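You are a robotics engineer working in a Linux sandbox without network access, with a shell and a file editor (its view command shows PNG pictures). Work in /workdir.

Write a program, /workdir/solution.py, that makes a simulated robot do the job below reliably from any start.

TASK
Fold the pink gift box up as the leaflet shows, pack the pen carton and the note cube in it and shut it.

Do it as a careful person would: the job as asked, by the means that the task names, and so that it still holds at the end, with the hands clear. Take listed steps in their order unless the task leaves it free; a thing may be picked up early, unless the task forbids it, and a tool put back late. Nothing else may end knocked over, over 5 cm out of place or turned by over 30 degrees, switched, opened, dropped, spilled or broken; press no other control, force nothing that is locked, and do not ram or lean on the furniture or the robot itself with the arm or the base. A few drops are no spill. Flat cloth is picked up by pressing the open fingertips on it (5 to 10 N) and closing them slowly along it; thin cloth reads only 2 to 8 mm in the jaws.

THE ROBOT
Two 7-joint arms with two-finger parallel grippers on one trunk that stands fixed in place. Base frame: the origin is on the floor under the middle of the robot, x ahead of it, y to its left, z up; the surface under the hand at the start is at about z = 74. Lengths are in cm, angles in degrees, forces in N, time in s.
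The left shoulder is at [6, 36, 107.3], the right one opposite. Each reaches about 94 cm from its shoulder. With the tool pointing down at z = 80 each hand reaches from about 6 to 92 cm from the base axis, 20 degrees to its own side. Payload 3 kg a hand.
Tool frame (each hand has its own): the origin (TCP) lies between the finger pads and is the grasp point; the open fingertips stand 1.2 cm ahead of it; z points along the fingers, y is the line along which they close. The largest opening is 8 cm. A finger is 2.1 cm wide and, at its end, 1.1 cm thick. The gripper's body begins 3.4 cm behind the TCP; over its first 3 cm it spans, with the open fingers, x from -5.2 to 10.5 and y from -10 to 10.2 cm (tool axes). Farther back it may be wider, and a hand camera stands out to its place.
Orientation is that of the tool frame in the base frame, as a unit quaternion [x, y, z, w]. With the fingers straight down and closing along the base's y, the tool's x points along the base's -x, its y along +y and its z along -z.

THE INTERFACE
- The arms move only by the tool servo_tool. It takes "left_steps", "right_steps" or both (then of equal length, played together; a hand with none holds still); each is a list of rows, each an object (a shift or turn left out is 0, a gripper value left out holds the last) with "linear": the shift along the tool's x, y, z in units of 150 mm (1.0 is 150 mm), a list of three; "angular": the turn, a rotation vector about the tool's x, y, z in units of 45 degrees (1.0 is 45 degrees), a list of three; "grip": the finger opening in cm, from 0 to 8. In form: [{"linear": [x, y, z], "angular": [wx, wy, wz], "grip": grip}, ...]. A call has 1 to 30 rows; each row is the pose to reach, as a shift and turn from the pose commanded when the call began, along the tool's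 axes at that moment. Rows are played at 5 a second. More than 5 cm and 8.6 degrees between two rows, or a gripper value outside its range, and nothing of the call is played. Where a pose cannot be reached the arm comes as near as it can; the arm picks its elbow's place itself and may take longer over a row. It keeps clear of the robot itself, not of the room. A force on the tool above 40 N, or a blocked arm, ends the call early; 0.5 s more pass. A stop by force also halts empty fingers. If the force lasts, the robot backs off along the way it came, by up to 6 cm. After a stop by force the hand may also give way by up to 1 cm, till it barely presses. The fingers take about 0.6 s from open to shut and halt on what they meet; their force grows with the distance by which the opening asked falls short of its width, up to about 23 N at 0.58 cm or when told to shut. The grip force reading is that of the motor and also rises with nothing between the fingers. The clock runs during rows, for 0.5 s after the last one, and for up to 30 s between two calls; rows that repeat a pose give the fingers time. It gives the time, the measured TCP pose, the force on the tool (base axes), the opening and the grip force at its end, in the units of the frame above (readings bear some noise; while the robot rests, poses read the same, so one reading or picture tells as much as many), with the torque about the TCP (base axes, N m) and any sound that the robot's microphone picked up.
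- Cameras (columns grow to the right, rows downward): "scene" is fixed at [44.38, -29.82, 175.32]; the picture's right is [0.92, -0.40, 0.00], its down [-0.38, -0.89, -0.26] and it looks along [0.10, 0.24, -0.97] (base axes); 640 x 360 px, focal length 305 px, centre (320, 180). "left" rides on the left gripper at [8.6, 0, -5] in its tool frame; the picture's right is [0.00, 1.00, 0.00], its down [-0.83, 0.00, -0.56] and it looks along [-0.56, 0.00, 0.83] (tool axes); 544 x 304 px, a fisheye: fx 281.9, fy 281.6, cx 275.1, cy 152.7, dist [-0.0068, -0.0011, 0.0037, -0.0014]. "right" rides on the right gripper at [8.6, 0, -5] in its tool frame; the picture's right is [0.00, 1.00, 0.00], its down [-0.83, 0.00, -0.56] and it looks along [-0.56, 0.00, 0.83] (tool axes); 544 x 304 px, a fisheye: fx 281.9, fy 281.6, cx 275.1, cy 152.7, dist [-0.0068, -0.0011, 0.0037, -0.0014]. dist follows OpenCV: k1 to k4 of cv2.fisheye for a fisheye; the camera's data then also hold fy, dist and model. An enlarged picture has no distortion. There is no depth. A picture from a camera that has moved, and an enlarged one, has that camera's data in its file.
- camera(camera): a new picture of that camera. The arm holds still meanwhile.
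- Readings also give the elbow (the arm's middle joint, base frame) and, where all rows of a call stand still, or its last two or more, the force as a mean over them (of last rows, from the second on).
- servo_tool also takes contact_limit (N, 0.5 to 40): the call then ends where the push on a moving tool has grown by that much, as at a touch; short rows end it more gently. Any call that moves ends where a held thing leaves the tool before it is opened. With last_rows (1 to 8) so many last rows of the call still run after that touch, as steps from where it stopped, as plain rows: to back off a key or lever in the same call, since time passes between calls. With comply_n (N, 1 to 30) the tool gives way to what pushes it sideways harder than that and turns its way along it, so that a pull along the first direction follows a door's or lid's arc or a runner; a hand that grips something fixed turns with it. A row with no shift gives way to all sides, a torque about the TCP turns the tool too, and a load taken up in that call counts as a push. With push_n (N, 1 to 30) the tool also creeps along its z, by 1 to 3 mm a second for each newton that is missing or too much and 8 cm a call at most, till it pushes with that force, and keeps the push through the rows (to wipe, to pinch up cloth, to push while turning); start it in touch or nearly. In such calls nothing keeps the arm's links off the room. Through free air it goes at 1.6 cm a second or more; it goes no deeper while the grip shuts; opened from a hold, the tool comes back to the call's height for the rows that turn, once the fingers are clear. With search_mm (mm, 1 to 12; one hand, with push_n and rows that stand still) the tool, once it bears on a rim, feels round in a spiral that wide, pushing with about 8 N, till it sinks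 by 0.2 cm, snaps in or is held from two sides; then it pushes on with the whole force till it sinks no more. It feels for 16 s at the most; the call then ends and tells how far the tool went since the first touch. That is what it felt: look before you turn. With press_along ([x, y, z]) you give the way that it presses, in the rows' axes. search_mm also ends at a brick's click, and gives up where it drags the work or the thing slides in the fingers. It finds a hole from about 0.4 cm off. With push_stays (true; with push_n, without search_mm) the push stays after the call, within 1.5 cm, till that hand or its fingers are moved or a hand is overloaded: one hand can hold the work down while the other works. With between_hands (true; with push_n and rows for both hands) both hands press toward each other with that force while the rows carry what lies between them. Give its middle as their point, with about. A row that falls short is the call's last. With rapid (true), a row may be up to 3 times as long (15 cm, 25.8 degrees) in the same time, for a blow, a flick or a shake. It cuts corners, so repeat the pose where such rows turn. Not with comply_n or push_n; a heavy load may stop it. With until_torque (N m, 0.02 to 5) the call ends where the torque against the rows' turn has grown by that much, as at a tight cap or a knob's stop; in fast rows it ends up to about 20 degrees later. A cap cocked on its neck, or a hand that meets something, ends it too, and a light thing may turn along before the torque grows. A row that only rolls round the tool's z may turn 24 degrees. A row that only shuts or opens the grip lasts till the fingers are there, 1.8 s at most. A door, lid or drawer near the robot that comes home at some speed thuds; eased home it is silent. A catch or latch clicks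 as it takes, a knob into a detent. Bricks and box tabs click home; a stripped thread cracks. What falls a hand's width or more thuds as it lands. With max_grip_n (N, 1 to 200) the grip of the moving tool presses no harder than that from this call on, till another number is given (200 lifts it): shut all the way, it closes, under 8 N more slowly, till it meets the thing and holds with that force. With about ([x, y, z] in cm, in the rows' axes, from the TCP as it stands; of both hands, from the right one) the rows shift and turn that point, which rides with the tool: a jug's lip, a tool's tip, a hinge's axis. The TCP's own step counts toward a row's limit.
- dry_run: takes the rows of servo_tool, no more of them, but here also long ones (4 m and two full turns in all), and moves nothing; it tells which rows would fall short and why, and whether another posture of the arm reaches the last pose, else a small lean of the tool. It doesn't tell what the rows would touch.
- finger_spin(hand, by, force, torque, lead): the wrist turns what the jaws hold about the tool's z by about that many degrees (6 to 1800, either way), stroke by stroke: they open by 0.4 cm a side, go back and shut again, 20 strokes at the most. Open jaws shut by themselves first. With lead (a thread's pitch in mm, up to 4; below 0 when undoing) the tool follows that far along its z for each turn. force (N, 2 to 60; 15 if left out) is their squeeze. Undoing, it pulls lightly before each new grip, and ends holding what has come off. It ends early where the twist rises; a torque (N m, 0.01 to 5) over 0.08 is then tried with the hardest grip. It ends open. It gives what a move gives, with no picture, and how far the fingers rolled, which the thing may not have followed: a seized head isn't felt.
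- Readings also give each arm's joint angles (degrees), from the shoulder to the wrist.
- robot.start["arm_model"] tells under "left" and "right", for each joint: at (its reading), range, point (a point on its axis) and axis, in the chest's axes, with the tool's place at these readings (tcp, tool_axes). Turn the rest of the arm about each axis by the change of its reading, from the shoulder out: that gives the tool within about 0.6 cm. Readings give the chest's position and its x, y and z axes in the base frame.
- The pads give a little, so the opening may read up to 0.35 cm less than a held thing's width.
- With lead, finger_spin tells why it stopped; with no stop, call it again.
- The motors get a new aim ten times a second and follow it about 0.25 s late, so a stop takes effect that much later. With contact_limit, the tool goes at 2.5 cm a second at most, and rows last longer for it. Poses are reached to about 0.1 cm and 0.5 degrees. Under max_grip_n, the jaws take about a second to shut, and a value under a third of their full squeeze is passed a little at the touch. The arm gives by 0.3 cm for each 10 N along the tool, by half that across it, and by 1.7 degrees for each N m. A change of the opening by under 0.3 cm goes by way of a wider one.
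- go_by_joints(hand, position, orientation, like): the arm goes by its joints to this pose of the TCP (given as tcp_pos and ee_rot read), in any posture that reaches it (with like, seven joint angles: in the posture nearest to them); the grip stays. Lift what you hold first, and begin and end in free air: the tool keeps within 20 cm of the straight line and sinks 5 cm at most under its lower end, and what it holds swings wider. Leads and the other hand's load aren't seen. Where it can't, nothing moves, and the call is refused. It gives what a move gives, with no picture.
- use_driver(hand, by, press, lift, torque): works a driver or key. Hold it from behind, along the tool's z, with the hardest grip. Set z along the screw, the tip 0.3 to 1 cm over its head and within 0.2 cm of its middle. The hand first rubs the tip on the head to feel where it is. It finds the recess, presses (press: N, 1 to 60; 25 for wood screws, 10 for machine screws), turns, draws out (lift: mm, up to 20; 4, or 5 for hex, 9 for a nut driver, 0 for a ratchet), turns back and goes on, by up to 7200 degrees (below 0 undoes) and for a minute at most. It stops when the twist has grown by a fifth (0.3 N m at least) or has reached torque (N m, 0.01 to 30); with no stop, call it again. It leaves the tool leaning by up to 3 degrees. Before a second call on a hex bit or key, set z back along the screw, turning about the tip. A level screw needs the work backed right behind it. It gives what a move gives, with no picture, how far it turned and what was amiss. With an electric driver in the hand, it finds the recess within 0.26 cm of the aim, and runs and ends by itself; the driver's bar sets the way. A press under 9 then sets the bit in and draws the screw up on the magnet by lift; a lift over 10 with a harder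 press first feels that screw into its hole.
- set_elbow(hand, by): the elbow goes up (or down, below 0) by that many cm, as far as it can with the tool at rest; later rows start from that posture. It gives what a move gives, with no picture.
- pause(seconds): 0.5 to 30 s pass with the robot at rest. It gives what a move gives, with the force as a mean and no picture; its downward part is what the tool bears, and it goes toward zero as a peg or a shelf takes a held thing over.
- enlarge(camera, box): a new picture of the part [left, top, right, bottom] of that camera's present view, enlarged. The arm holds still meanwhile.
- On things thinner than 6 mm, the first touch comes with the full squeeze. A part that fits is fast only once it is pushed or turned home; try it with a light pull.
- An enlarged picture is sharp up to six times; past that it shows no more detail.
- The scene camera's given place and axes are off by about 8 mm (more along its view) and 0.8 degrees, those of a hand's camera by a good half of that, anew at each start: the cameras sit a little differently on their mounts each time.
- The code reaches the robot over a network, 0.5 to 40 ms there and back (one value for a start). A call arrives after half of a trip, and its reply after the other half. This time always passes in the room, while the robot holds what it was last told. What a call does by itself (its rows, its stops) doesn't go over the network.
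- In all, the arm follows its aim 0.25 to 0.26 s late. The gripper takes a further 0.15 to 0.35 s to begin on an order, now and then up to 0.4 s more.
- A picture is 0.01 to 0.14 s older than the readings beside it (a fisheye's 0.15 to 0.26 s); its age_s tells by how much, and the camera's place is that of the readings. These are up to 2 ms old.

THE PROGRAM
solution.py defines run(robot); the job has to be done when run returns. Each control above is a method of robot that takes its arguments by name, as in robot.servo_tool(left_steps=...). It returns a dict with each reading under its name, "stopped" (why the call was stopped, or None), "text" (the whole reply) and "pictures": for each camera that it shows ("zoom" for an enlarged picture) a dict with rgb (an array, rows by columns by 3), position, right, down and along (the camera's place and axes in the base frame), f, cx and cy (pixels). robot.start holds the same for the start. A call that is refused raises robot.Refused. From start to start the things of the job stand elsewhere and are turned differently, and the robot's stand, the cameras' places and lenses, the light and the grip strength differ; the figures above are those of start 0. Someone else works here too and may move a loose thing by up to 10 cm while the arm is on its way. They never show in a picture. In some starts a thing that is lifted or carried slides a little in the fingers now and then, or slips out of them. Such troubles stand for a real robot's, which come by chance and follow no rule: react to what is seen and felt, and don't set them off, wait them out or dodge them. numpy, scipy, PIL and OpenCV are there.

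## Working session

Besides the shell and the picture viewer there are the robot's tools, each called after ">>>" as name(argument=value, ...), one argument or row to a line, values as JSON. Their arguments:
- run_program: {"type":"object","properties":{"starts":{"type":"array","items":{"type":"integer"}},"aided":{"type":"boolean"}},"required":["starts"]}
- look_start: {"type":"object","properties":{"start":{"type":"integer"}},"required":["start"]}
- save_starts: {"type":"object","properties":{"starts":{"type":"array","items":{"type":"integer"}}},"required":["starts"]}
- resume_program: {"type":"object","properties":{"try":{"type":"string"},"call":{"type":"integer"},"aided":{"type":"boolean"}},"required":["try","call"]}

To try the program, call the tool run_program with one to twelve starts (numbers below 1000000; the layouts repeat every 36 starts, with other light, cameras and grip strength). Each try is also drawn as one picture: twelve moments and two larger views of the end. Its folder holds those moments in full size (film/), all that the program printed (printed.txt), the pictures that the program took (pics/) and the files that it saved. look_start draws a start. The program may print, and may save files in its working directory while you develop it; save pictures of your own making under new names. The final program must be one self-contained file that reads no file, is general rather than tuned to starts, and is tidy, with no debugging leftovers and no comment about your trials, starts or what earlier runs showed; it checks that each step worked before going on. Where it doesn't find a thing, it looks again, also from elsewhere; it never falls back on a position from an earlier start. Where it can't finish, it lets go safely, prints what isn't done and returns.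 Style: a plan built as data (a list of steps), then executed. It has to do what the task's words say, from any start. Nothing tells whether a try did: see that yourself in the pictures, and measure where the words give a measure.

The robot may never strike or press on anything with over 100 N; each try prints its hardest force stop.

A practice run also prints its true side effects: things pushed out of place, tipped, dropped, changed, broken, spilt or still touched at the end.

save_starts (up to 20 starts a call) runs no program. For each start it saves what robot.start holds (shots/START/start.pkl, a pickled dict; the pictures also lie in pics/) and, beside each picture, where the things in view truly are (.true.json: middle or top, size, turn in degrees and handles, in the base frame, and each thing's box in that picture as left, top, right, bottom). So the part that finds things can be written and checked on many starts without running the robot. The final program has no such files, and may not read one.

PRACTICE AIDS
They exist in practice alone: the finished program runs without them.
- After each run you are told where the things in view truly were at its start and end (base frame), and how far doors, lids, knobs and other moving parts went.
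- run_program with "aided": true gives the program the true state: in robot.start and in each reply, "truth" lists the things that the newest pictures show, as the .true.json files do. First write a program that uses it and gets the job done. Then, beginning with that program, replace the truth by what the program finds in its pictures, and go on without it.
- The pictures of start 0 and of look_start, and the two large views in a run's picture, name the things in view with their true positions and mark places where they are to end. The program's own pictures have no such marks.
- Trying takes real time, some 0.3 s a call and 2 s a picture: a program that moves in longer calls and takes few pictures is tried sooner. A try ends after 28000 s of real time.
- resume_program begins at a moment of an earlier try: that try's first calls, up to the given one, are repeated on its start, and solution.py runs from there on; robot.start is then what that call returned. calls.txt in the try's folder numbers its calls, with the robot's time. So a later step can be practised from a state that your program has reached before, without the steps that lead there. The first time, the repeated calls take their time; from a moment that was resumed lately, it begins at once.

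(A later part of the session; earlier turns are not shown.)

>>> run_program(
  starts=[47,71,50,51,55,57],
  aided=true,
)

```text
start 47: the program ran to its end; ended at 712 s after 333 calls; force stops 0; side effects: none; picture: runs/089_start47/film.png
truly, at the start (base frame, cm): pink gift box middle [55.0, -5.7, 74.1], turned -97.0 degrees; pen carton middle [57.6, 25.2, 74.8], turned 177.0 degrees; pink gift box inside top [55.4, -5.8, 74.3], turned -97.0 degrees; note cube middle [66.1, -30.0, 75.2], turned 160.0 degrees; pink gift box left inner wall middle [57.2, 12.9, 74.1], turned to 0.0 degrees (shut 90.0, open 0.0); pink gift box left wall top middle [56.9, 9.8, 74.1], turned to 0.0 degrees (shut 90.0, open 0.0); pink gift box left outer wall middle [56.5, 6.8, 74.1], turned to -0.0 degrees (shut 90.0, open 0.0); pink gift box left front ear middle [48.0, 7.3, 74.1], turned to -0.0 degrees (shut 90.0, open 0.0); pink gift box right inner wall middle [52.7, -24.3, 74.1], turned to 0.0 degrees (shut 90.0, open 0.0); pink gift box right wall top middle [53.1, -21.3, 74.1], turned to 0.0 degrees (shut 90.0, open 0.0); header sign middle [58.5, -52.5, 78.8], turned 0.0 degrees; pink gift box left back ear middle [64.9, 5.2, 74.1], turned to 0.0 degrees (shut 90.0, open 0.0); pink gift box right outer wall middle [53.4, -18.2, 74.1], turned to -0.0 degrees (shut 90.0, open 0.0); pink gift box right back ear middle [62.0, -18.8, 74.1], turned to 0.0 degrees (shut 90.0, open 0.0); pink gift box right front ear middle [45.0, -16.7, 74.1], turned to -0.0 degrees (shut 90.0, open 0.0); sign holder middle [58.5, -52.5, 75.0], turned -90.0 degrees
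truly, at the end (base frame, cm): pink gift box left wall top middle [54.0, 9.3, 79.7], turned to 81.0 degrees (shut 90.0, open 0.0); pink gift box right wall top middle [54.2, -9.7, 79.7], turned to 80.9 degrees (shut 90.0, open 0.0); pink gift box left outer wall middle [54.0, 9.6, 76.9], turned to 89.6 degrees (shut 90.0, open 0.0); pink gift box right outer wall middle [54.2, -10.1, 76.9], turned to 89.6 degrees (shut 90.0, open 0.0); pink gift box left inner wall middle [54.0, 8.9, 77.1], turned to 98.2 degrees (shut 90.0, open 0.0); pink gift box right inner wall middle [54.2, -9.4, 77.1], turned to 98.3 degrees (shut 90.0, open 0.0); pink gift box right lid wing middle [54.1, -8.7, 77.4], turned to 96.3 degrees (shut 90.0, open 0.0); pink gift box lid middle [54.1, -0.2, 79.4], turned to 90.9 degrees (shut 90.0, open 0.0); header sign middle [58.5, -52.5, 78.8], turned 0.0 degrees; pink gift box front wall middle [48.1, -0.3, 76.9], turned to 89.0 degrees (shut 90.0, open 0.0); sign holder middle [58.5, -52.5, 75.0], turned -90.0 degrees; pink gift box back wall middle [59.9, -0.2, 76.9], turned to 91.4 degrees (shut 90.0, open 0.0); square bagged notepad middle [56.5, -64.0, 79.6], turned -90.0 degrees; small bagged notepad middle [48.5, -64.0, 78.4], turned -90.0 degrees; small bagged notepad middle [52.5, -64.0, 78.4], turned -90.0 degrees; square bagged notepad middle [60.5, -64.0, 79.6], turned -90.0 degrees
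truly, parts that move: pink gift box left inner wall turns from 90 (shut) to 0 (open) degrees: 0 at the start, 0 to 109.2 on the way, 98.2 at the end; pink gift box left wall top turns from 90 (shut) to 0 (open) degrees: 0 at the start, 0 to 98.4 on the way, 81 at the end; pink gift box left outer wall turns from 90 (shut) to 0 (open) degrees: -0 at the start, -0 to 90.5 on the way, 89.6 at the end; pink gift box left front ear turns from 90 (shut) to 0 (open) degrees: -0 at the start, -8.9 to 115.8 on the way, 89.5 at the end; pink gift box right inner wall turns from 90 (shut) to 0 (open) degrees: 0 at the start, 0 to 110 on the way, 98.3 at the end; pink gift box right wall top turns from 90 (shut) to 0 (open) degrees: 0 at the start, -0.3 to 99.1 on the way, 80.9 at the end; pink gift box left back ear turns from 90 (shut) to 0 (open) degrees: 0 at the start, -1.1 to 106.1 on the way, 89.5 at the end; pink gift box right outer wall turns from 90 (shut) to 0 (open) degrees: -0 at the start, -0 to 90.4 on the way, 89.6 at the end

start 71: the program ran to its end; ended at 733 s after 342 calls; force stops 2, the hardest at 42 N; side effects: desk set lid is still touched; picture: runs/089_start71/film.png
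truly, at the start (base frame, cm): pink gift box middle [46.3, 7.2, 74.1], turned -55.0 degrees; pen carton middle [44.6, 39.0, 74.8], turned -176.0 degrees; pink gift box inside top [46.6, 7.4, 74.3], turned -55.0 degrees; note cube middle [42.3, -15.6, 75.2], turned -54.0 degrees; pink gift box right inner wall middle [57.0, -8.2, 74.1], turned to 0.0 degrees (shut 90.0, open 0.0); pink gift box right wall top middle [55.2, -5.7, 74.1], turned to 0.0 degrees (shut 90.0, open 0.0); pink gift box right outer wall middle [53.5, -3.2, 74.1], turned to -0.0 degrees (shut 90.0, open 0.0); pink gift box right back ear middle [60.2, 2.1, 74.1], turned to 0.0 degrees (shut 90.0, open 0.0); pink gift box right front ear middle [46.2, -7.6, 74.1], turned to -0.0 degrees (shut 90.0, open 0.0); pink gift box left lid wing middle [54.3, 25.9, 74.1], turned to 0.0 degrees (shut 90.0, open 0.0); pink gift box right lid wing middle [66.6, 8.3, 74.1], turned to 0.0 degrees (shut 90.0, open 0.0); pink gift box back wall middle [53.4, 12.1, 74.1], turned to -0.0 degrees (shut 90.0, open 0.0); pink gift box front wall middle [39.2, 2.2, 74.1], turned to 0.0 degrees (shut 90.0, open 0.0); pink gift box tuck flap middle [67.0, 21.6, 74.1], turned to -0.0 degrees (shut 90.0, open 0.0); pink gift box left back ear middle [46.3, 22.0, 74.1], turned to 0.0 degrees (shut 90.0, open 0.0); pink gift box lid middle [60.3, 17.0, 74.1], turned to -0.0 degrees (shut 90.0, open 0.0)
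truly, at the end (base frame, cm): pink gift box middle [48.7, 4.1, 74.1], turned -90.0 degrees; pen carton middle [46.7, 4.0, 75.1], turned 90.0 degrees; pink gift box inside top [49.1, 4.1, 74.3], turned -90.0 degrees; note cube middle [51.6, 4.2, 75.5], turned -90.0 degrees; pink gift box lid middle [49.2, 4.1, 82.0], turned to 64.8 degrees (shut 90.0, open 0.0); pink gift box front wall middle [42.5, 4.1, 76.9], turned to 83.4 degrees (shut 90.0, open 0.0); pink gift box tuck flap middle [42.0, 4.1, 83.0], turned to 54.7 degrees (shut 90.0, open 0.0); pink gift box back wall middle [54.6, 4.1, 76.9], turned to 91.4 degrees (shut 90.0, open 0.0); pink gift box right lid wing middle [48.3, -4.4, 80.2], turned to 95.3 degrees (shut 90.0, open 0.0); pink gift box left lid wing middle [48.3, 12.6, 80.2], turned to 95.0 degrees (shut 90.0, open 0.0); pink gift box right wall top middle [48.8, -5.4, 79.7], turned to 80.6 degrees (shut 90.0, open 0.0); pink gift box left wall top middle [48.7, 13.6, 79.7], turned to 80.7 degrees (shut 90.0, open 0.0); pink gift box right inner wall middle [48.8, -5.1, 77.1], turned to 98.5 degrees (shut 90.0, open 0.0); pink gift box right back ear middle [52.0, -5.4, 76.7], turned to 89.5 degrees (shut 90.0, open 0.0); pink gift box right outer wall middle [48.8, -5.8, 76.9], turned to 89.6 degrees (shut 90.0, open 0.0); pink gift box left outer wall middle [48.7, 13.9, 76.9], turned to 89.5 degrees (shut 90.0, open 0.0)
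truly, parts that move: pink gift box right inner wall turns from 90 (shut) to 0 (open) degrees: 0 at the start, 0 to 110.5 on the way, 98.5 at the end; pink gift box right wall top turns from 90 (shut) to 0 (open) degrees: 0 at the start, -0.4 to 99.3 on the way, 80.6 at the end; pink gift box right outer wall turns from 90 (shut) to 0 (open) degrees: -0 at the start, -0 to 90.4 on the way, 89.6 at the end; pink gift box right back ear turns from 90 (shut) to 0 (open) degrees: 0 at the start, -4.6 to 140.1 on the way, 89.5 at the end; pink gift box right front ear turns from 90 (shut) to 0 (open) degrees: -0 at the start, -4.4 to 141.1 on the way, 89.9 at the end; pink gift box left lid wing turns from 90 (shut) to 0 (open) degrees: 0 at the start, 0 to 172 on the way, 95 at the end; pink gift box right lid wing turns from 90 (shut) to 0 (open) degrees: 0 at the start, -0.1 to 172 on the way, 95.3 at the end; pink gift box back wall turns from 90 (shut) to 0 (open) degrees: -0 at the start, -0 to 137.6 on the way, 91.4 at the end
FAILED shut the lid the hand was blocked

start 50: the program ran to its end; ended at 699 s after 321 calls; force stops 0; side effects: none; picture: runs/089_start50/film.png
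truly, at the start (base frame, cm): pink gift box middle [47.5, 0.1, 74.1], turned -84.0 degrees; pen carton middle [59.0, 25.3, 74.8], turned 1.0 degrees; pink gift box inside top [47.9, 0.1, 74.3], turned -84.0 degrees; note cube middle [49.9, -31.0, 75.2], turned 36.0 degrees; pink gift box left back ear middle [54.8, 12.9, 74.1], turned to 0.0 degrees (shut 90.0, open 0.0); pink gift box left inner wall middle [45.7, 18.7, 74.1], turned to 0.0 degrees (shut 90.0, open 0.0); pink gift box left wall top middle [46.0, 15.7, 74.1], turned to 0.0 degrees (shut 90.0, open 0.0); pink gift box left outer wall middle [46.3, 12.6, 74.1], turned to -0.0 degrees (shut 90.0, open 0.0); pink gift box left lid wing middle [63.7, 12.4, 74.1], turned to 0.0 degrees (shut 90.0, open 0.0); pink gift box right inner wall middle [49.4, -18.6, 74.1], turned to 0.0 degrees (shut 90.0, open 0.0); pink gift box right wall top middle [49.1, -15.5, 74.1], turned to 0.0 degrees (shut 90.0, open 0.0); pink gift box right back ear middle [57.2, -11.1, 74.1], turned to 0.0 degrees (shut 90.0, open 0.0); pink gift box right outer wall middle [48.8, -12.5, 74.1], turned to -0.0 degrees (shut 90.0, open 0.0); pink gift box left front ear middle [37.9, 11.3, 74.1], turned to -0.0 degrees (shut 90.0, open 0.0); pink gift box back wall middle [56.2, 0.9, 74.1], turned to -0.0 degrees (shut 90.0, open 0.0); pink gift box right lid wing middle [65.8, -8.9, 74.1], turned to 0.0 degrees (shut 90.0, open 0.0)
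truly, at the end (base frame, cm): pink gift box left wall top middle [49.7, 9.4, 79.7], turned to 81.6 degrees (shut 90.0, open 0.0); pink gift box right wall top middle [49.7, -9.6, 79.7], turned to 81.1 degrees (shut 90.0, open 0.0); pink gift box left outer wall middle [49.7, 9.8, 76.9], turned to 89.6 degrees (shut 90.0, open 0.0); pink gift box right outer wall middle [49.7, -9.9, 76.9], turned to 89.6 degrees (shut 90.0, open 0.0); pink gift box left inner wall middle [49.7, 9.1, 77.0], turned to 97.5 degrees (shut 90.0, open 0.0); pink gift box right inner wall middle [49.7, -9.2, 77.1], turned to 98.1 degrees (shut 90.0, open 0.0); pink gift box right lid wing middle [49.6, -8.6, 77.4], turned to 95.1 degrees (shut 90.0, open 0.0); pink gift box lid middle [49.7, -0.1, 79.4], turned to 90.9 degrees (shut 90.0, open 0.0); pink gift box front wall middle [43.7, -0.1, 76.9], turned to 89.0 degrees (shut 90.0, open 0.0); pink gift box back wall middle [55.5, -0.1, 76.9], turned to 91.4 degrees (shut 90.0, open 0.0); header sign middle [53.5, -57.5, 78.8], turned 0.0 degrees; sign holder middle [53.5, -57.5, 75.0], turned -90.0 degrees; hook ticket middle [65.6, 55.0, 77.0], turned -90.0 degrees; hook ticket middle [69.2, 55.0, 77.0], turned -90.0 degrees; crayon box middle [54.1, 63.5, 79.7], turned -84.0 degrees; ticket holder middle [69.1, 55.0, 74.9], turned -90.0 degrees
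truly, parts that move: pink gift box left back ear turns from 90 (shut) to 0 (open) degrees: 0 at the start, -1.2 to 108.8 on the way, 89.5 at the end; pink gift box left inner wall turns from 90 (shut) to 0 (open) degrees: 0 at the start, 0 to 109.9 on the way, 97.5 at the end; pink gift box left wall top turns from 90 (shut) to 0 (open) degrees: 0 at the start, 0 to 98.7 on the way, 81.6 at the end; pink gift box left outer wall turns from 90 (shut) to 0 (open) degrees: -0 at the start, -0 to 90 on the way, 89.6 at the end; pink gift box left lid wing turns from 90 (shut) to 0 (open) degrees: 0 at the start, -0.1 to 172 on the way, 92.9 at the end; pink gift box right inner wall turns from 90 (shut) to 0 (open) degrees: 0 at the start, 0 to 109.8 on the way, 98.1 at the end; pink gift box right wall top turns from 90 (shut) to 0 (open) degrees: 0 at the start, -0.4 to 99.4 on the way, 81.1 at the end; pink gift box right back ear turns from 90 (shut) to 0 (open) degrees: 0 at the start, -4.7 to 137 on the way, 89.5 at the end

start 51: the program ran to its end; ended at 657 s after 308 calls; force stops 0; side effects: gift cube is still touched; picture: runs/089_start51/film.png
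truly, at the start (base frame, cm): pink gift box middle [54.7, 2.2, 74.1], turned -70.0 degrees; pen carton middle [52.6, 32.2, 74.8], turned 158.0 degrees; pink gift box inside top [55.1, 2.4, 74.3], turned -70.0 degrees; note cube middle [43.8, -20.5, 75.2], turned 89.0 degrees; pink gift box right inner wall middle [61.3, -15.3, 74.1], turned to 0.0 degrees (shut 90.0, open 0.0); pink gift box right wall top middle [60.2, -12.5, 74.1], turned to 0.0 degrees (shut 90.0, open 0.0); pink gift box right front ear middle [51.0, -12.1, 74.1], turned to -0.0 degrees (shut 90.0, open 0.0); pink gift box right outer wall middle [59.1, -9.6, 74.1], turned to -0.0 degrees (shut 90.0, open 0.0); pink gift box right back ear middle [66.9, -6.1, 74.1], turned to 0.0 degrees (shut 90.0, open 0.0); pink gift box left back ear middle [58.5, 16.5, 74.1], turned to 0.0 degrees (shut 90.0, open 0.0); pink gift box left inner wall middle [48.2, 19.8, 74.1], turned to 0.0 degrees (shut 90.0, open 0.0); pink gift box left wall top middle [49.3, 16.9, 74.1], turned to 0.0 degrees (shut 90.0, open 0.0); pink gift box left lid wing middle [67.2, 18.3, 74.1], turned to 0.0 degrees (shut 90.0, open 0.0); pink gift box left outer wall middle [50.4, 14.1, 74.1], turned to -0.0 degrees (shut 90.0, open 0.0); pink gift box front wall middle [46.7, -0.8, 74.1], turned to 0.0 degrees (shut 90.0, open 0.0); pink gift box back wall middle [62.9, 5.3, 74.1], turned to -0.0 degrees (shut 90.0, open 0.0)
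truly, at the end (base frame, cm): pink gift box middle [56.1, 0.0, 74.1], turned -90.0 degrees; pen carton middle [54.2, 0.1, 75.1], turned -90.0 degrees; pink gift box inside top [56.5, 0.0, 74.3], turned -90.0 degrees; note cube middle [49.0, -5.1, 81.8], turned 91.0 degrees; pink gift box front wall middle [50.1, -0.1, 76.9], turned to 89.1 degrees (shut 90.0, open 0.0); pink gift box right wall top middle [56.1, -9.6, 79.7], turned to 81.1 degrees (shut 90.0, open 0.0); pink gift box right inner wall middle [56.1, -9.2, 77.1], turned to 98.1 degrees (shut 90.0, open 0.0); pink gift box right outer wall middle [56.1, -9.9, 76.9], turned to 89.5 degrees (shut 90.0, open 0.0); pink gift box right back ear middle [59.7, -9.5, 77.0], turned to 89.7 degrees (shut 90.0, open 0.0); pink gift box back wall middle [62.3, 0.0, 76.9], turned to 83.6 degrees (shut 90.0, open 0.0); pink gift box left wall top middle [56.0, 9.5, 79.7], turned to 81.3 degrees (shut 90.0, open 0.0); pink gift box right lid wing middle [64.7, -8.5, 85.5], turned to 94.5 degrees (shut 90.0, open 0.0); pink gift box left inner wall middle [56.0, 9.1, 77.1], turned to 97.9 degrees (shut 90.0, open 0.0); pink gift box left outer wall middle [56.0, 9.8, 76.9], turned to 89.5 degrees (shut 90.0, open 0.0); pink gift box lid middle [66.2, 0.0, 84.1], turned to -32.2 degrees (shut 90.0, open 0.0); pink gift box left lid wing middle [64.6, 8.6, 85.5], turned to 94.7 degrees (shut 90.0, open 0.0)
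truly, parts that move: pink gift box right inner wall turns from 90 (shut) to 0 (open) degrees: 0 at the start, 0 to 111.6 on the way, 98.1 at the end; pink gift box right wall top turns from 90 (shut) to 0 (open) degrees: 0 at the start, -0.4 to 99.2 on the way, 81.1 at the end; pink gift box right front ear turns from 90 (shut) to 0 (open) degrees: -0 at the start, -7.5 to 140.4 on the way, 89.5 at the end; pink gift box right outer wall turns from 90 (shut) to 0 (open) degrees: -0 at the start, -0 to 90.4 on the way, 89.5 at the end; pink gift box right back ear turns from 90 (shut) to 0 (open) degrees: 0 at the start, -4.3 to 136.5 on the way, 89.7 at the end; pink gift box left back ear turns from 90 (shut) to 0 (open) degrees: 0 at the start, -1.1 to 105.4 on the way, 89.5 at the end; pink gift box left inner wall turns from 90 (shut) to 0 (open) degrees: 0 at the start, 0 to 110.9 on the way, 97.9 at the end; pink gift box left wall top turns from 90 (shut) to 0 (open) degrees: 0 at the start, 0 to 98.5 on the way, 81.3 at the end
FAILED pack the note cube a pose is out of the arm's reach

start 55: the program ran to its end; ended at 711 s after 335 calls; force stops 0; side effects: none; picture: runs/089_start55/film.png
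truly, at the start (base frame, cm): pink gift box middle [53.7, -4.8, 74.1], turned -109.0 degrees; pen carton middle [49.2, 26.0, 74.8], turned 59.0 degrees; pink gift box inside top [54.0, -5.0, 74.3], turned -109.0 degrees; note cube middle [58.3, -35.9, 75.2], turned -77.0 degrees; pink gift box right inner wall middle [47.7, -22.6, 74.1], turned to 0.0 degrees (shut 90.0, open 0.0); pink gift box right wall top middle [48.6, -19.7, 74.1], turned to 0.0 degrees (shut 90.0, open 0.0); pink gift box right back ear middle [57.9, -19.0, 74.1], turned to 0.0 degrees (shut 90.0, open 0.0); pink gift box right outer wall middle [49.6, -16.8, 74.1], turned to -0.0 degrees (shut 90.0, open 0.0); pink gift box left front ear middle [49.5, 9.3, 74.1], turned to -0.0 degrees (shut 90.0, open 0.0); pink gift box right lid wing middle [66.6, -20.5, 74.1], turned to 0.0 degrees (shut 90.0, open 0.0); pink gift box left wall top middle [58.7, 10.0, 74.1], turned to 0.0 degrees (shut 90.0, open 0.0); pink gift box left outer wall middle [57.7, 7.1, 74.1], turned to -0.0 degrees (shut 90.0, open 0.0); pink gift box left inner wall middle [59.7, 12.9, 74.1], turned to 0.0 degrees (shut 90.0, open 0.0); pink gift box right front ear middle [41.7, -13.6, 74.1], turned to -0.0 degrees (shut 90.0, open 0.0); pink gift box front wall middle [45.5, -2.1, 74.1], turned to 0.0 degrees (shut 90.0, open 0.0); pink gift box left back ear middle [65.6, 3.9, 74.1], turned to 0.0 degrees (shut 90.0, open 0.0)
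truly, at the end (base frame, cm): pink gift box right wall top middle [54.7, -9.7, 79.7], turned to 80.8 degrees (shut 90.0, open 0.0); pink gift box left wall top middle [54.9, 9.4, 79.7], turned to 80.7 degrees (shut 90.0, open 0.0); pink gift box right outer wall middle [54.7, -10.0, 76.9], turned to 89.6 degrees (shut 90.0, open 0.0); pink gift box left outer wall middle [54.9, 9.7, 76.9], turned to 89.6 degrees (shut 90.0, open 0.0); pink gift box right inner wall middle [54.7, -9.3, 77.1], turned to 98.3 degrees (shut 90.0, open 0.0); pink gift box left inner wall middle [54.9, 9.0, 77.1], turned to 98.5 degrees (shut 90.0, open 0.0); pink gift box right lid wing middle [54.6, -8.7, 77.4], turned to 95.2 degrees (shut 90.0, open 0.0); pink gift box lid middle [54.8, -0.2, 79.4], turned to 90.9 degrees (shut 90.0, open 0.0); pink gift box front wall middle [48.8, -0.1, 76.9], turned to 89.1 degrees (shut 90.0, open 0.0); pink gift box back wall middle [60.6, -0.2, 76.9], turned to 91.4 degrees (shut 90.0, open 0.0); hook ticket middle [70.6, 50.0, 77.0], turned -90.0 degrees; crayon box middle [59.1, 58.5, 79.7], turned -84.0 degrees; hook ticket middle [74.2, 50.0, 77.0], turned -90.0 degrees; ticket holder middle [74.1, 50.0, 74.9], turned -90.0 degrees; header sign middle [58.5, -62.5, 78.8], turned 0.0 degrees; hook ticket middle [77.8, 50.0, 77.0], turned -90.0 degrees
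truly, parts that move: pink gift box right inner wall turns from 90 (shut) to 0 (open) degrees: 0 at the start, 0 to 108.3 on the way, 98.3 at the end; pink gift box right wall top turns from 90 (shut) to 0 (open) degrees: 0 at the start, -0.4 to 99.1 on the way, 80.8 at the end; pink gift box right back ear turns from 90 (shut) to 0 (open) degrees: 0 at the start, -4 to 136 on the way, 89.5 at the end; pink gift box right outer wall turns from 90 (shut) to 0 (open) degrees: -0 at the start, -0.1 to 90.4 on the way, 89.6 at the end; pink gift box left front ear turns from 90 (shut) to 0 (open) degrees: -0 at the start, -7.3 to 117.8 on the way, 89.5 at the end; pink gift box right lid wing turns from 90 (shut) to 0 (open) degrees: 0 at the start, -0.9 to 172 on the way, 95.2 at the end; pink gift box left wall top turns from 90 (shut) to 0 (open) degrees: 0 at the start, -0.1 to 98.8 on the way, 80.7 at the end; pink gift box left outer wall turns from 90 (shut) to 0 (open) degrees: -0 at the start, -0 to 90 on the way, 89.6 at the end

start 57: the program ran to its end; ended at 716 s after 335 calls; force stops 0; side effects: none; picture: runs/089_start57/film.png
truly, at the start (base frame, cm): pink gift box middle [50.6, 3.6, 74.1], turned -69.0 degrees; pen carton middle [63.2, 35.2, 74.8], turned 165.0 degrees; pink gift box inside top [51.0, 3.7, 74.3], turned -69.0 degrees; note cube middle [47.2, -28.3, 75.2], turned 113.0 degrees; pink gift box left lid wing middle [63.0, 19.7, 74.1], turned to 0.0 degrees (shut 90.0, open 0.0); pink gift box left back ear middle [54.3, 17.9, 74.1], turned to 0.0 degrees (shut 90.0, open 0.0); pink gift box right inner wall middle [57.2, -13.9, 74.1], turned to 0.0 degrees (shut 90.0, open 0.0); pink gift box right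 wall top middle [56.1, -11.1, 74.1], turned to 0.0 degrees (shut 90.0, open 0.0); pink gift box right front ear middle [46.9, -10.7, 74.1], turned to -0.0 degrees (shut 90.0, open 0.0); pink gift box right outer wall middle [55.1, -8.2, 74.1], turned to -0.0 degrees (shut 90.0, open 0.0); pink gift box left inner wall middle [44.0, 21.1, 74.1], turned to 0.0 degrees (shut 90.0, open 0.0); pink gift box left wall top middle [45.1, 18.3, 74.1], turned to 0.0 degrees (shut 90.0, open 0.0); pink gift box lid middle [66.7, 9.6, 74.1], turned to -0.0 degrees (shut 90.0, open 0.0); pink gift box tuck flap middle [74.3, 12.5, 74.1], turned to -0.0 degrees (shut 90.0, open 0.0); pink gift box left outer wall middle [46.2, 15.4, 74.1], turned to -0.0 degrees (shut 90.0, open 0.0); pink gift box right back ear middle [62.8, -4.7, 74.1], turned to 0.0 degrees (shut 90.0, open 0.0)
truly, at the end (base frame, cm): pink gift box left wall top middle [54.3, 9.3, 79.7], turned to 81.1 degrees (shut 90.0, open 0.0); pink gift box right wall top middle [54.2, -9.7, 79.7], turned to 81.4 degrees (shut 90.0, open 0.0); pink gift box left outer wall middle [54.3, 9.6, 76.9], turned to 89.6 degrees (shut 90.0, open 0.0); pink gift box right outer wall middle [54.2, -10.1, 76.9], turned to 89.5 degrees (shut 90.0, open 0.0); pink gift box left inner wall middle [54.3, 8.9, 77.1], turned to 98.1 degrees (shut 90.0, open 0.0); pink gift box right inner wall middle [54.2, -9.3, 77.0], turned to 97.8 degrees (shut 90.0, open 0.0); pink gift box right lid wing middle [54.2, -8.7, 77.4], turned to 94.7 degrees (shut 90.0, open 0.0); header sign middle [58.5, -52.5, 78.8], turned 0.0 degrees; pink gift box lid middle [54.3, -0.2, 79.4], turned to 91.6 degrees (shut 90.0, open 0.0); pink gift box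 front wall middle [48.3, -0.2, 76.9], turned to 88.6 degrees (shut 90.0, open 0.0); pink gift box tuck flap middle [48.6, -0.2, 76.8], turned to 87.8 degrees (shut 90.0, open 0.0); sign holder middle [58.5, -52.5, 75.0], turned -90.0 degrees; pink gift box back wall middle [60.1, -0.2, 76.9], turned to 90.7 degrees (shut 90.0, open 0.0); square bagged notepad middle [56.5, -64.0, 79.6], turned -90.0 degrees; small bagged notepad middle [48.5, -64.0, 78.4], turned -90.0 degrees; small bagged notepad middle [52.5, -64.0, 78.4], turned -90.0 degrees
truly, parts that move: pink gift box left lid wing turns from 90 (shut) to 0 (open) degrees: 0 at the start, 0 to 172 on the way, 93.5 at the end; pink gift box left back ear turns from 90 (shut) to 0 (open) degrees: 0 at the start, -1.1 to 107.5 on the way, 89.5 at the end; pink gift box right inner wall turns from 90 (shut) to 0 (open) degrees: 0 at the start, 0 to 105.4 on the way, 97.8 at the end; pink gift box right wall top turns from 90 (shut) to 0 (open) degrees: 0 at the start, -0.4 to 99.1 on the way, 81.4 at the end; pink gift box right front ear turns from 90 (shut) to 0 (open) degrees: -0 at the start, -7.2 to 141 on the way, 89.5 at the end; pink gift box right outer wall turns from 90 (shut) to 0 (open) degrees: -0 at the start, -0 to 90.4 on the way, 89.5 at the end; pink gift box left inner wall turns from 90 (shut) to 0 (open) degrees: 0 at the start, 0 to 109.1 on the way, 98.1 at the end; pink gift box left wall top turns from 90 (shut) to 0 (open) degrees: 0 at the start, 0 to 98.8 on the way, 81.1 at the end
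```

```bash
cd /workdir; dev/s.sh 6 | cut -c1-330
```

```text
runs/089_start47
== 0 look over the table after call 0 t=0 box(55.0, -5.7, -97.0, 0) 
   places [[48.2, 0.0], [47.0, 0.0], [55.0, 0.0]]
== 4 lift the front wall after call 57 t=91.3 box(48.1, -1.2, -90.0, 0) 
   ['llw=94', 'rlw=96']
== END 333 712.0 box(54.1, -0.2, -90.0, 0) lbe=90 lfe=90 liw=98 llw=94 low=90 lwt=81 l=91 rbe=90 rfe=90 riw=98 row=90 rwt=81
runs/089_start50
== 0 look over the table after call 0 t=0 box(47.5, 0.1, -84.0, 0) 
   places [[42.6, 0.0], [43.5, 0.0], [50.5, 0.0]]
== 4 lift the front wall after call 43 t=77.6 box(42.6, 0.5, -90.0, 0) 
   ['llw=93', 'rlw=95']
30     fit_item [53.1 0.2 -90.7] err [0 0.1 -0.7] share 0.45
== END 321 698.8 box(49.7, -0.1, -90.0, 0) lbe=90 lfe=90 liw=98 llw=93 low=90 lwt=82 rbe=90 rfe=90 riw=98 rlw=95 row=90 rwt=81
runs/089_start51
== 0 look over the table after call 0 t=0 box(54.7, 2.2, -70.0, 0) 
   places [[48.2, 0.0], [47.0, 0.0], [55.0, 0.0]]
== 4 lift the front wall after call 58 t=95.1 box(48.1, 0.8, -90.0, 0) 
   ['llw=95', 'rlw=94']
== 30 pack the note cube after call 300 t=640.2 box(56.1, 0.0, -90.0, 0) lbe=90 lfe=90 liw=98 llw=95 low=90 lwt=81 rbe=90 rfe=90 riw=98 rlw=94 row=90 rwt=81
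  #301 r(38.7,-15.9,12.7) g8.0 
    search_item note cube [43.5 -38.5 0] err [0.5 0.4 0] score 0.74
    fit_item [43.1 -38.9 -0.2] err [0.1 0 -0.2] share 0.85
  #303 r(38.6,-14.3,1.5) g8.0 
  #304 r(38.6,-14.3,1.5) g5.0 
  #305 r(38.6,-14.3,4.6) g5.0 
  #306 r(20.9,-8.0,8.1) g5.0 
    fit_box [56.2 0 -90] err [0.1 0 0] share 0.92 {}
! #308 r(5.1,-8.1,8.1) g5.0 J[  39   36    4  103  162  -33 -124] right hand out of reach, approached as far as the arm can: row 6 (row 6: joint 5, 6 at its end (1 is at the shoulder); short by 2.1 cm and 1.0 degrees 
FAILED 30 pack the note cube OutOfReach("a pose is out of the arm's reach") 

runs/089_start55
== 0 look over the table after call 0 t=0 box(53.7, -4.8, -109.0, 0) 
   places [[47.6, 0.0], [47.0, 0.0], [55.0, 0.0]]
== 4 lift the front wall after call 58 t=94.1 box(47.6, -1.2, -90.0, 0) 
   ['llw=94', 'rlw=95']
== END 335 711.2 box(54.8, -0.2, -91.0, 0) lbe=90 lfe=90 liw=98 llw=93 low=90 lwt=81 rbe=90 rfe=90 riw=98 rlw=95 row=90 rwt=81
runs/089_start57
== 0 look over the table after call 0 t=0 box(50.6, 3.6, -69.0, 0) 
   places [[46.6, 0.0], [47.0, 0.0], [55.0, 0.0]]
== 4 lift the front wall after call 57 t=88.9 box(46.7, 1.2, -90.0, 0) 
   ['llw=94', 'rlw=95']
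30     fit_item [57.6 -0.1 -90.9] err [-0.2 -0.1 -0.9] share 0.35
== END 335 716.3 box(54.2, -0.2, -90.0, 0) lbe=90 lfe=90 liw=98 low=90 lwt=81 l=92 rbe=90 rfe=90 riw=98 rlw=95 row=90 rwt=81
runs/089_start71
== 0 look over the table after call 0 t=0 box(46.3, 7.2, -55.0, 0) 
   places [[38.5, 4.0], [42.5, 4.0], [49.5, 4.0]]
== 4 lift the front wall after call 60 t=95.8 box(38.3, 5.5, -89.0, 0) 
4 ! #67 r(0.1,-11.2,-1.7) g2.99 J[100  36 -30 136 -82  19 -24] stopped in row 5 (left hand): the force on the tool passed its limit at 40 N (the readings are from after the stop); the commanded pose is now the mea 
7   #119 [lF[0 2 6]] r(18.5,1.0,0.45) F[4 -7 28] g6.99 
8   #122 l(-3.1,29.4,13.4) g0.0 [rF[3 -8 28]] 
8   #125 l(-3.0,-10.1,10.9) g0.0 [rF[4 -8 28]] l=15 rbe=-3
   ['llw=95', 'rlw=95']
== 31 shut the lid after call 332 t=701.3 box(49.1, 4.1, -90.0, 0) lbe=90 lfe=90 liw=98 llw=95 low=90 lwt=81 rbe=90 rfe=90 riw=99 rlw=95 row=90 rwt=81
  #333 l(-0.1,15.9,24.8) g0.0 r(0.1,-14.1,7.0) g4.0 
  #334 l(-0.1,16.2,12.1) g0.0 r(-0.0,-8.2,6.1) g4.0 l=-35 tf=57
  #335 r(-0.0,-6.3,5.9) g4.0 
  #336 l(0.1,2.0,8.9) F[0 4 5] g0.0 bw=89 l=56 tf=47
  #337 r(0.1,-11.9,13.0) g4.0 tf=45
    fit_box [48.9 4 -90.1] err [0 -0.1 -0.1] share 0.83 {'lid': 57, 'flap': 47}
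  #339 [lF[0 6 6]] r(0.0,-4.7,9.5) F[1 -8 0] g4.0 tf=96
  #340 l(0.0,1.4,8.1) F[0 19 16] g0.0 r(0.0,-5.7,7.2) F[1 -10 11] g4.01 box(49.4, 4.1, -90.0, 0) bw=91 fw=84 l=65 tf=94
  #341 [lF[0 7 20]] r(0.0,-8.8,4.0) g4.0 box(49.0, 4.0, -90.0, 0) 
! #342 l(0.1,1.0,8.0) g1.1 J[  11   29   23  118   -4   47 -144] stopped in row 5 (left hand): the force on the tool passed its limit at 42 N (the readings are from after the stop); the commanded pose is now the mea box(48.7, 4.1, -90.0, 0) tf=55
FAILED 31 shut the lid Blocked('the hand was blocked') 
```

```bash
cd /workdir; d=runs/089_start51; sed -n '/== 28/,$p' $d/log.txt | cut -c1-150 | head -30; awk '$1>=262' $d/jlog.txt | cut -c1-120 | tail -32; for s in 47 50 55 57; do sed -n '/== 31/,$p' runs/089_start$s/log.txt | sed -n '2,12p' | cut -c1-150; done
```

```text
== 28 let go of the box after call 268 t=582.5 box(55.0, 0.0, -90.0, 0) bw=84 fw=88 lbe=90 lfe=90 liw=98 low=90 lwt=81 rbe=90 rfe=90 riw=98 row=90 rwt
  #269 r(2.0,-5.9,3.4) g0.24 
  #270 r(2.0,-5.9,3.4) g4.03 box(56.1, 0.1, -90.0, 0) 
  #271 r(2.0,-6.1,8.2) g4.03 
  #272 r(21.9,-12.1,19.7) g4.03 
  #273 l(-27.1,-5.0,24.1) g8.02 r(27.0,-5.1,23.9) g8.0 
  #274 l(-27.1,-5.0,24.1) g8.02 
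  #275 r(27.1,-5.0,23.9) g8.0 
    fit_box [56.2 0 -89.9] err [0.1 -0.1 0.1] share 0.88 {'back': 84, 'lid': -32}
== 29 pack the pen carton after call 277 t=600.2 box(56.1, 0.1, -90.0, 0) lbe=90 lfe=90 liw=98 llw=95 low=90 lwt=81 rbe=90 rfe=90 riw=98 rlw=94 row=90
  #278 l(-38.2,-4.0,13.0) g8.02 
    search_item pen carton [52.5 39 0] err [0.5 0.6 0] score 0.77
    fit_item [52.3 38.8 0.4] err [0.3 0.4 0.4] share 0.96
  #280 l(-38.8,-2.7,0.69) g8.02 
  #281 l(-38.7,-2.7,0.7) g4.01 
  #282 l(-38.7,-2.7,4.5) g4.01 
  #283 l(-20.9,-8.1,8.0) g4.01 
    fit_box [56.2 0 -89.6] err [0.1 -0.1 0.4] share 0.86 {}
  #285 l(-1.0,-2.4,8.0) g4.01 
  #286 l(-0.9,-2.2,8.0) g4.01 
    pen_in_fingers [0.56 -2.37 7.91]
  #288 l(-1.5,-2.2,8.0) g4.01 
  #289 l(-1.6,-2.2,4.0) g4.01 
    pen_in_fingers [-0.14 -2.33 3.91]
  #291 l(-1.4,-2.1,4.0) F[-1 0 3] g3.98 
  #292 l(-1.4,-2.1,4.0) F[0 1 2] g4.67 
  #293 l(-1.4,-2.3,8.9) g4.67 l=-32
  #294 l(-0.0,-2.5,14.0) g7.97 
  #296 l(-27.0,-8.9,22.1) g7.97 
  #297 l(-27.0,-4.9,24.0) g7.97 r(27.0,-5.0,23.9) g8.0 
265 l [-19, 44, 51, 104, -55, 39, -30] 44.0 r [-15, 45, 48, 125, -60, 30, -14] 44.1 servo_tool
266 l [-19, 44, 51, 104, -55, 39, -30] 0.1 r [-15, 45, 48, 125, -60, 30, -14] 44.5 servo_tool
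267 l [-59, 27, 76, 119, -32, 58, -56] 0.0 r [-15, 45, 48, 125, -60, 30, -14] 44.0 servo_tool
269 l [-59, 27, 76, 119, -32, 58, -56] 0.1 r [-15, 45, 48, 125, -60, 30, -14] 43.9 servo_tool
270 l [-59, 27, 76, 119, -32, 58, -56] 0.1 r [-15, 45, 48, 125, -60, 30, -14] 0.1 servo_tool
271 l [-59, 27, 76, 119, -32, 58, -56] 0.0 r [-22, 40, 56, 128, -54, 33, -17] 0.0 servo_tool
272 l [-59, 27, 76, 119, -32, 58, -56] 0.1 r [-92, 39, 110, 152, -47, 54, -34] 0.0 servo_tool
273 l [-109, 21, 120, 142, -23, 51, 28] 0.0 r [-104, 24, 116, 143, -27, 52, 33] 0.0 servo_tool
274 l [8, -11, 3, 143, 1, 48, 10] 0.1 r [-104, 24, 116, 143, -27, 52, 33] 0.0 go_by_joints
275 l [8, -11, 3, 143, 1, 48, 10] 0.1 r [8, -11, 4, 144, 1, 47, 12] 0.1 go_by_joints
278 l [18, 5, -20, 145, 4, 30, -186] 0.0 r [8, -11, 4, 144, 1, 47, 12] 0.0 servo_tool
280 l [7, 27, -8, 139, 14, 15, -194] 0.1 r [8, -11, 4, 144, 1, 47, 12] 0.0 servo_tool
281 l [7, 27, -8, 139, 14, 15, -194] 43.6 r [8, -11, 4, 144, 1, 47, 12] 0.1 servo_tool
282 l [8, 20, -10, 141, 11, 19, -191] 43.8 r [8, -11, 4, 144, 1, 47, 12] 0.0 servo_tool
283 l [51, 13, -29, 147, 17, 22, -83] 43.4 r [8, -11, 4, 144, 1, 47, 12] 0.1 servo_tool
285 l [59, 30, -22, 118, 20, 35, -67] 43.7 r [8, -11, 4, 144, 1, 47, 12] 0.2 servo_tool
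286 l [58, 31, -22, 117, 20, 36, -67] 43.6 r [8, -11, 4, 144, 1, 47, 12] 0.0 servo_tool
288 l [58, 30, -22, 118, 20, 35, -68] 44.1 r [8, -11, 4, 144, 1, 47, 12] 0.1 servo_tool
289 l [57, 36, -21, 117, 23, 32, -70] 43.4 r [8, -11, 4, 144, 1, 47, 12] 0.1 servo_tool
291 l [57, 36, -21, 116, 23, 32, -70] 44.4 r [8, -11, 4, 144, 1, 47, 12] 0.1 servo_tool
292 l [57, 36, -21, 116, 23, 32, -70] 0.0 r [8, -11, 4, 144, 1, 47, 12] 0.0 servo_tool
293 l [59, 29, -23, 118, 19, 36, -67] 0.1 r [8, -11, 4, 144, 1, 47, 12] 0.2 servo_tool
294 l [61, 24, -25, 116, 15, 42, -63] 0.0 r [8, -11, 4, 144, 1, 47, 12] 0.1 servo_tool
296 l [53, -18, -42, 149, -16, 45, -65] 0.1 r [8, -11, 4, 144, 1, 47, 12] 0.1 servo_tool
297 l [40, -10, -29, 141, -7, 48, 17] 0.0 r [8, -8, 3, 141, 1, 48, 10] 0.1 servo_tool
298 l [14, -9, -3, 142, -1, 47, 12] 0.0 r [8, -8, 3, 141, 1, 48, 10] 0.0 go_by_joints
301 l [14, -9, -3, 142, -1, 47, 12] 0.0 r [3, -13, -10, 173, -5, 8, -2] 0.0 servo_tool
303 l [14, -9, -3, 142, -1, 47, 12] 0.1 r [11, 22, -2, 146, 122, -1, -113] 0.0 servo_tool
304 l [14, -9, -3, 142, -1, 47, 12] 0.0 r [11, 22, -3, 146, 122, -1, -113] 43.9 servo_tool
305 l [14, -9, -3, 142, -1, 47, 12] 0.1 r [-9, 16, 19, 152, 104, -7, -96] 44.3 servo_tool
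306 l [14, -9, -3, 142, -1, 47, 12] 0.0 r [-9, 30, 42, 127, 124, -30, -104] 43.9 servo_tool
308 l [14, -9, -3, 142, -1, 47, 12] 0.3 r [39, 36, 4, 103, 162, -33, -124] 43.5 servo_tool
  #316 l(-0.0,16.1,25.0) g0.0 r(0.0,-14.1,7.1) g3.96 
  #317 l(-0.0,16.0,11.8) g0.0 r(0.2,-8.1,6.2) g3.96 l=-38 tf=67
  #318 r(0.1,-6.1,5.7) g3.96 
  #319 l(0.1,2.3,9.1) F[1 1 4] g0.0 bw=90 l=53 tf=47
  #320 r(-0.1,-12.0,13.1) g3.96 
    fit_box [54.9 -0.2 -89.8] err [0 -0.1 0.2] share 0.90 {'lid': 53, 'flap': 49}
  #322 [lF[2 4 6]] r(-0.2,-4.8,9.3) F[-1 -5 -1] g3.96 l=49 tf=108
  #323 l(-0.0,1.3,7.8) F[3 7 7] g0.0 r(-0.2,-5.8,6.7) F[0 -5 -3] g4.0 l=66 tf=111
  #324 r(-0.1,-9.0,4.1) g3.99 box(54.6, -0.1, -89.0, 0) l=69 tf=102
  #325 l(0.1,0.0,5.9) F[0 3 8] g0.0 box(54.1, -0.2, -90.0, 0) l=91 tf=89
  #326 r(-0.2,-7.5,4.0) g3.99 TOUCH 
  #304 l(0.0,16.0,25.1) g0.0 r(-0.1,-14.1,7.1) g4.01 
  #305 l(-0.1,16.0,12.2) F[0 2 2] g0.0 r(-0.1,-8.1,6.2) g4.01 l=-34 tf=58
  #306 r(0.1,-6.2,5.7) g4.01 
  #307 l(0.1,2.2,9.1) F[2 1 4] g0.0 bw=90 l=52 tf=48
  #308 r(-0.0,-12.1,13.1) g4.01 
    fit_box [50.3 -0.1 -90] err [-0.1 -0.1 0] share 0.89 {'lid': 53, 'flap': 47}
  #310 [lF[0 5 7]] r(-0.1,-4.7,9.3) F[2 -5 -1] g4.0 l=49 tf=107
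  #311 l(0.1,1.2,7.7) F[-1 7 5] g0.0 r(0.1,-5.9,6.6) F[1 -5 -2] g3.99 box(50.2, -0.1, -90.0, 0) l=67
  #312 [lF[0 2 4]] r(0.0,-9.1,4.0) g3.99 l=69 tf=101
  #313 l(0.1,-0.1,5.9) F[-1 2 11] g0.0 box(49.5, -0.1, -90.0, 0) l=91 tf=89
  #314 r(0.0,-7.5,4.0) g3.99 TOUCH 
  #318 l(-0.2,16.0,25.2) g0.01 r(0.1,-14.1,7.1) g3.99 
  #319 l(-0.1,16.0,12.2) g0.01 r(-0.0,-8.1,6.2) g3.99 l=-36 tf=62
  #320 r(0.1,-6.2,5.7) g3.99 
  #321 l(0.0,2.3,9.0) F[-1 1 3] g0.01 bw=89 l=55 tf=48
  #322 r(0.1,-12.1,13.0) g3.99 
    fit_box [55.1 -0.1 -90.6] err [-0.1 -0.2 -0.6] share 0.88 {'lid': 54, 'flap': 51}
  #324 [lF[0 4 5]] r(-0.0,-4.7,9.1) F[0 -5 0] g3.98 box(55.2, 0.1, -91.0, 0) l=52 tf=107
  #325 l(0.1,1.2,7.8) F[-1 6 5] g0.01 r(0.1,-5.8,6.6) F[0 -4 -3] g4.01 bw=91 l=67
  #326 [lF[-1 1 4]] r(-0.0,-8.9,4.0) g4.01 box(54.9, -0.1, -91.0, 0) l=69 tf=101
  #327 l(0.1,0.0,5.9) F[0 3 8] g0.01 box(54.6, -0.2, -91.0, 0) l=91 tf=89
  #328 r(0.1,-7.2,4.0) g4.01 TOUCH 
  #318 l(0.0,16.0,25.1) g0.0 r(-0.1,-14.0,7.2) g3.99 
  #319 l(-0.2,16.1,12.2) g0.0 r(-0.0,-8.1,6.3) g3.99 l=-34 tf=61
  #320 r(-0.0,-6.3,5.6) g3.98 
  #321 l(0.2,2.1,8.9) F[1 2 2] g0.0 bw=88 l=58 tf=47
  #322 r(0.0,-12.0,13.1) g4.01 
    fit_box [54.8 -0.2 -90.1] err [0 -0.1 -0.1] share 0.80 {'lid': 56, 'flap': 51}
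  #324 [lF[1 5 5]] r(-0.1,-4.7,9.2) F[0 -6 1] g4.01 l=55 tf=104
  #325 l(0.1,1.1,7.7) F[-1 8 5] g0.0 r(-0.1,-5.8,6.6) F[0 -6 -2] g4.01 bw=90 l=69
  #326 [lF[0 1 4]] r(-0.1,-9.0,4.1) g4.01 l=71 tf=99
  #327 l(0.2,-0.0,5.8) F[-3 3 10] g0.0 box(54.2, -0.2, -90.0, 0) l=92 tf=88
  #328 r(-0.1,-7.3,4.0) g4.01 TOUCH 
```

```bash
cd /workdir; d=runs/089_start71; ls $d/pics | tail -5; ls $d/film; sed -n '/== 4 /,/== 5/p' $d/log.txt | cut -c1-190; sed -n '/== 27/,/== 29/p' $d/log.txt | cut -c1-150; awk '$1>=333' $d/jlog.txt
```

```text
377_left.png
378_right.json
378_right.png
384_right.json
384_right.png
00_0s.png
01_31s.png
02_68s.png
03_93s.png
04_129s.png
05_166s.png
06_250s.png
07_311s.png
08_385s.png
09_474s.png
10_653s.png
11_733s.png
== 4 lift the front wall after call 60 t=95.8 box(38.3, 5.5, -89.0, 0) 
  #61 l(-25.9,10.2,14.1) g6.0 r(0.1,-13.8,3.9) g2.99 
  #62 l(0.1,2.0,6.3) g6.0 
  #63 l(0.0,0.4,2.0) g6.0 
  #64 l(0.0,0.6,0.61) F[-4 -10 24] g6.0 
    fit_box [38.2 5.4 -89.6] err [-0.1 -0.1 -0.6] share 0.92 {}
  #66 [lF[-4 -9 24]] r(-0.1,-11.2,-2.9) g2.99 
! #67 r(0.1,-11.2,-1.7) g2.99 J[100  36 -30 136 -82  19 -24] stopped in row 5 (left hand): the force on the tool passed its limit at 40 N (the readings are from after the stop); the commande
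  #68 l(-24.8,6.2,18.7) g8.03 
  #69 l(-24.8,6.2,18.6) g8.03 r(19.9,4.2,17.8) g7.98 box(38.5, 5.6, -90.0, 0) 
    fit_box [38.5 5.5 -89.7] err [0 -0.1 0.3] share 0.71 {'front': 62}
    fit_box [38.5 5.5 -89.7] err [0 -0.1 0.3] share 0.85 {'front': 0}
    fit_box [38.5 5.5 -89.7] err [0 -0.1 0.3] share 0.85 {'front': 0}
  #72 l(-26.1,10.1,13.9) g6.01 r(0.3,-13.9,4.0) g3.06 
  #73 l(-0.2,2.2,6.0) g6.01 
  #74 l(-0.1,0.8,1.7) g6.01 
  #75 l(0.0,0.3,0.61) F[-6 -1 14] g6.01 box(38.5, 5.6, -89.0, 0) 
    fit_box [38.4 5.4 -89.7] err [-0.1 -0.2 -0.7] share 0.87 {}
  #77 [lF[-5 0 13]] r(-0.2,-11.3,-2.8) g3.06 
  #78 [lF[-1 1 14]] r(-0.0,-10.1,2.1) F[2 -3 -3] g3.04 box(38.6, 5.5, -90.0, 1) fw=38
  #79 [lF[0 2 13]] r(0.0,-9.5,2.7) g3.05 box(38.6, 5.5, -89.0, 0) fw=49
  #80 [lF[-1 2 13]] r(-0.0,-13.1,4.2) g3.05 fw=46
  #81 l(-24.9,5.5,18.0) g8.0 box(38.6, 5.5, -90.0, 0) 
  #82 l(-24.8,5.5,18.0) g8.0 r(20.0,4.1,18.2) g7.95 
    fit_box [38.5 5.5 -89.7] err [-0.1 0 0.3] share 0.83 {'front': 46}
    fit_box [38.5 5.5 -89.7] err [-0.1 0 0.3] share 0.83 {'front': 46}
    fit_box [38.5 5.5 -89.7] err [-0.1 0 0.3] share 0.83 {'front': 46}
== 5 carry the box onto the table after call 84 t=156.8 box(38.6, 5.5, -90.0, 0) 
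== 27 fold the tuck flap after call 272 t=591.0 box(49.4, 4.0, -90.0, 2) bw=87 fw=90 lfe=90 liw=98 low=90 lwt=81 l=3 rbe=90 rfe=90 riw=99 row=90 rwt=8
  #273 l(-25.1,1.5,28.1) g5.06 [rF[1 0 5]] 
  #274 l(-22.0,5.0,28.0) g5.06 [rF[1 0 5]] box(49.4, 4.0, -90.0, 1) 
  #275 l(-4.4,6.4,23.5) g5.06 [rF[2 0 5]] 
  #276 l(-4.5,6.4,18.2) g5.06 [rF[-1 0 5]] 
  #277 l(-4.5,6.5,18.3) g0.27 [rF[0 1 6]] l=0
  #278 l(-4.5,17.5,8.8) g0.27 [rF[-2 2 4]] box(49.6, 4.0, -90.0, 0) bw=83 fw=88 l=-72 tf=95
  #279 l(-4.5,13.2,15.8) g0.27 [rF[0 1 5]] box(49.6, 4.0, -90.0, 1) l=-31 tf=53
  #280 l(-4.5,13.2,15.9) g4.06 [rF[-1 2 4]] box(49.6, 4.0, -90.0, 0) tf=49
  #281 l(-23.9,6.1,24.0) g8.01 [rF[1 1 5]] 
    fit_box [49.4 4.2 -90.7] err [-0.1 0.2 -0.7] share 0.68 {'lid': -32, 'flap': 51}
== 28 let go of the box after call 282 t=615.9 box(49.5, 4.0, -90.0, 0) bw=84 fw=88 lbe=90 lfe=90 liw=98 low=90 lwt=81 rbe=90 rfe=90 riw=99 row=90 rwt
  #283 r(1.8,-5.9,3.6) g0.26 box(49.5, 4.0, -90.0, 1) 
  #284 r(1.8,-5.9,3.6) g3.99 box(49.5, 4.0, -90.0, 0) 
  #285 r(1.8,-6.1,8.3) g3.99 
  #286 r(21.8,-12.4,20.1) g3.99 
  #287 l(-27.1,-4.9,24.1) g8.01 r(27.0,-4.8,24.1) g7.97 
  #288 l(-27.1,-4.9,24.1) g8.01 
  #289 r(27.0,-4.8,24.1) g7.97 
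    fit_box [49.6 4 -90.3] err [0.1 0 -0.3] share 0.90 {'back': 83, 'lid': -31}
== 29 pack the pen carton after call 291 t=634.1 box(49.5, 4.0, -90.0, 0) lbe=90 lfe=90 liw=98 llw=95 low=90 lwt=81 rbe=90 rfe=90 riw=99 rlw=95 row=90
333 l [13, 36, 19, 76, -4, 82, -150] 16.9 r [74, 22, -7, 139, -98, 47, -23] 0.1 servo_tool
334 l [13, 45, 18, 81, -6, 69, -150] 17.3 r [69, 26, -10, 133, -103, 43, -24] 0.1 servo_tool
335 l [13, 45, 18, 81, -6, 69, -150] 17.6 r [67, 27, -10, 131, -105, 42, -24] 0.1 servo_tool
336 l [11, 29, 22, 116, -4, 50, -145] 17.3 r [68, 28, -10, 131, -104, 42, -24] 0.1 servo_tool
337 l [11, 29, 22, 116, -4, 50, -145] 17.1 r [70, 13, -7, 141, -95, 46, -33] 0.1 servo_tool
339 l [11, 29, 22, 116, -4, 50, -145] 17.2 r [67, 22, -12, 133, -103, 40, -30] 0.1 servo_tool
340 l [11, 29, 23, 118, -4, 47, -144] 17.5 r [68, 26, -11, 132, -104, 42, -25] 0.0 servo_tool
341 l [11, 29, 23, 118, -4, 48, -144] 17.6 r [69, 29, -9, 133, -104, 44, -21] 0.1 servo_tool
342 l [11, 29, 23, 118, -4, 47, -144] 1.5 r [69, 29, -9, 133, -104, 44, -21] 0.0 servo_tool
```

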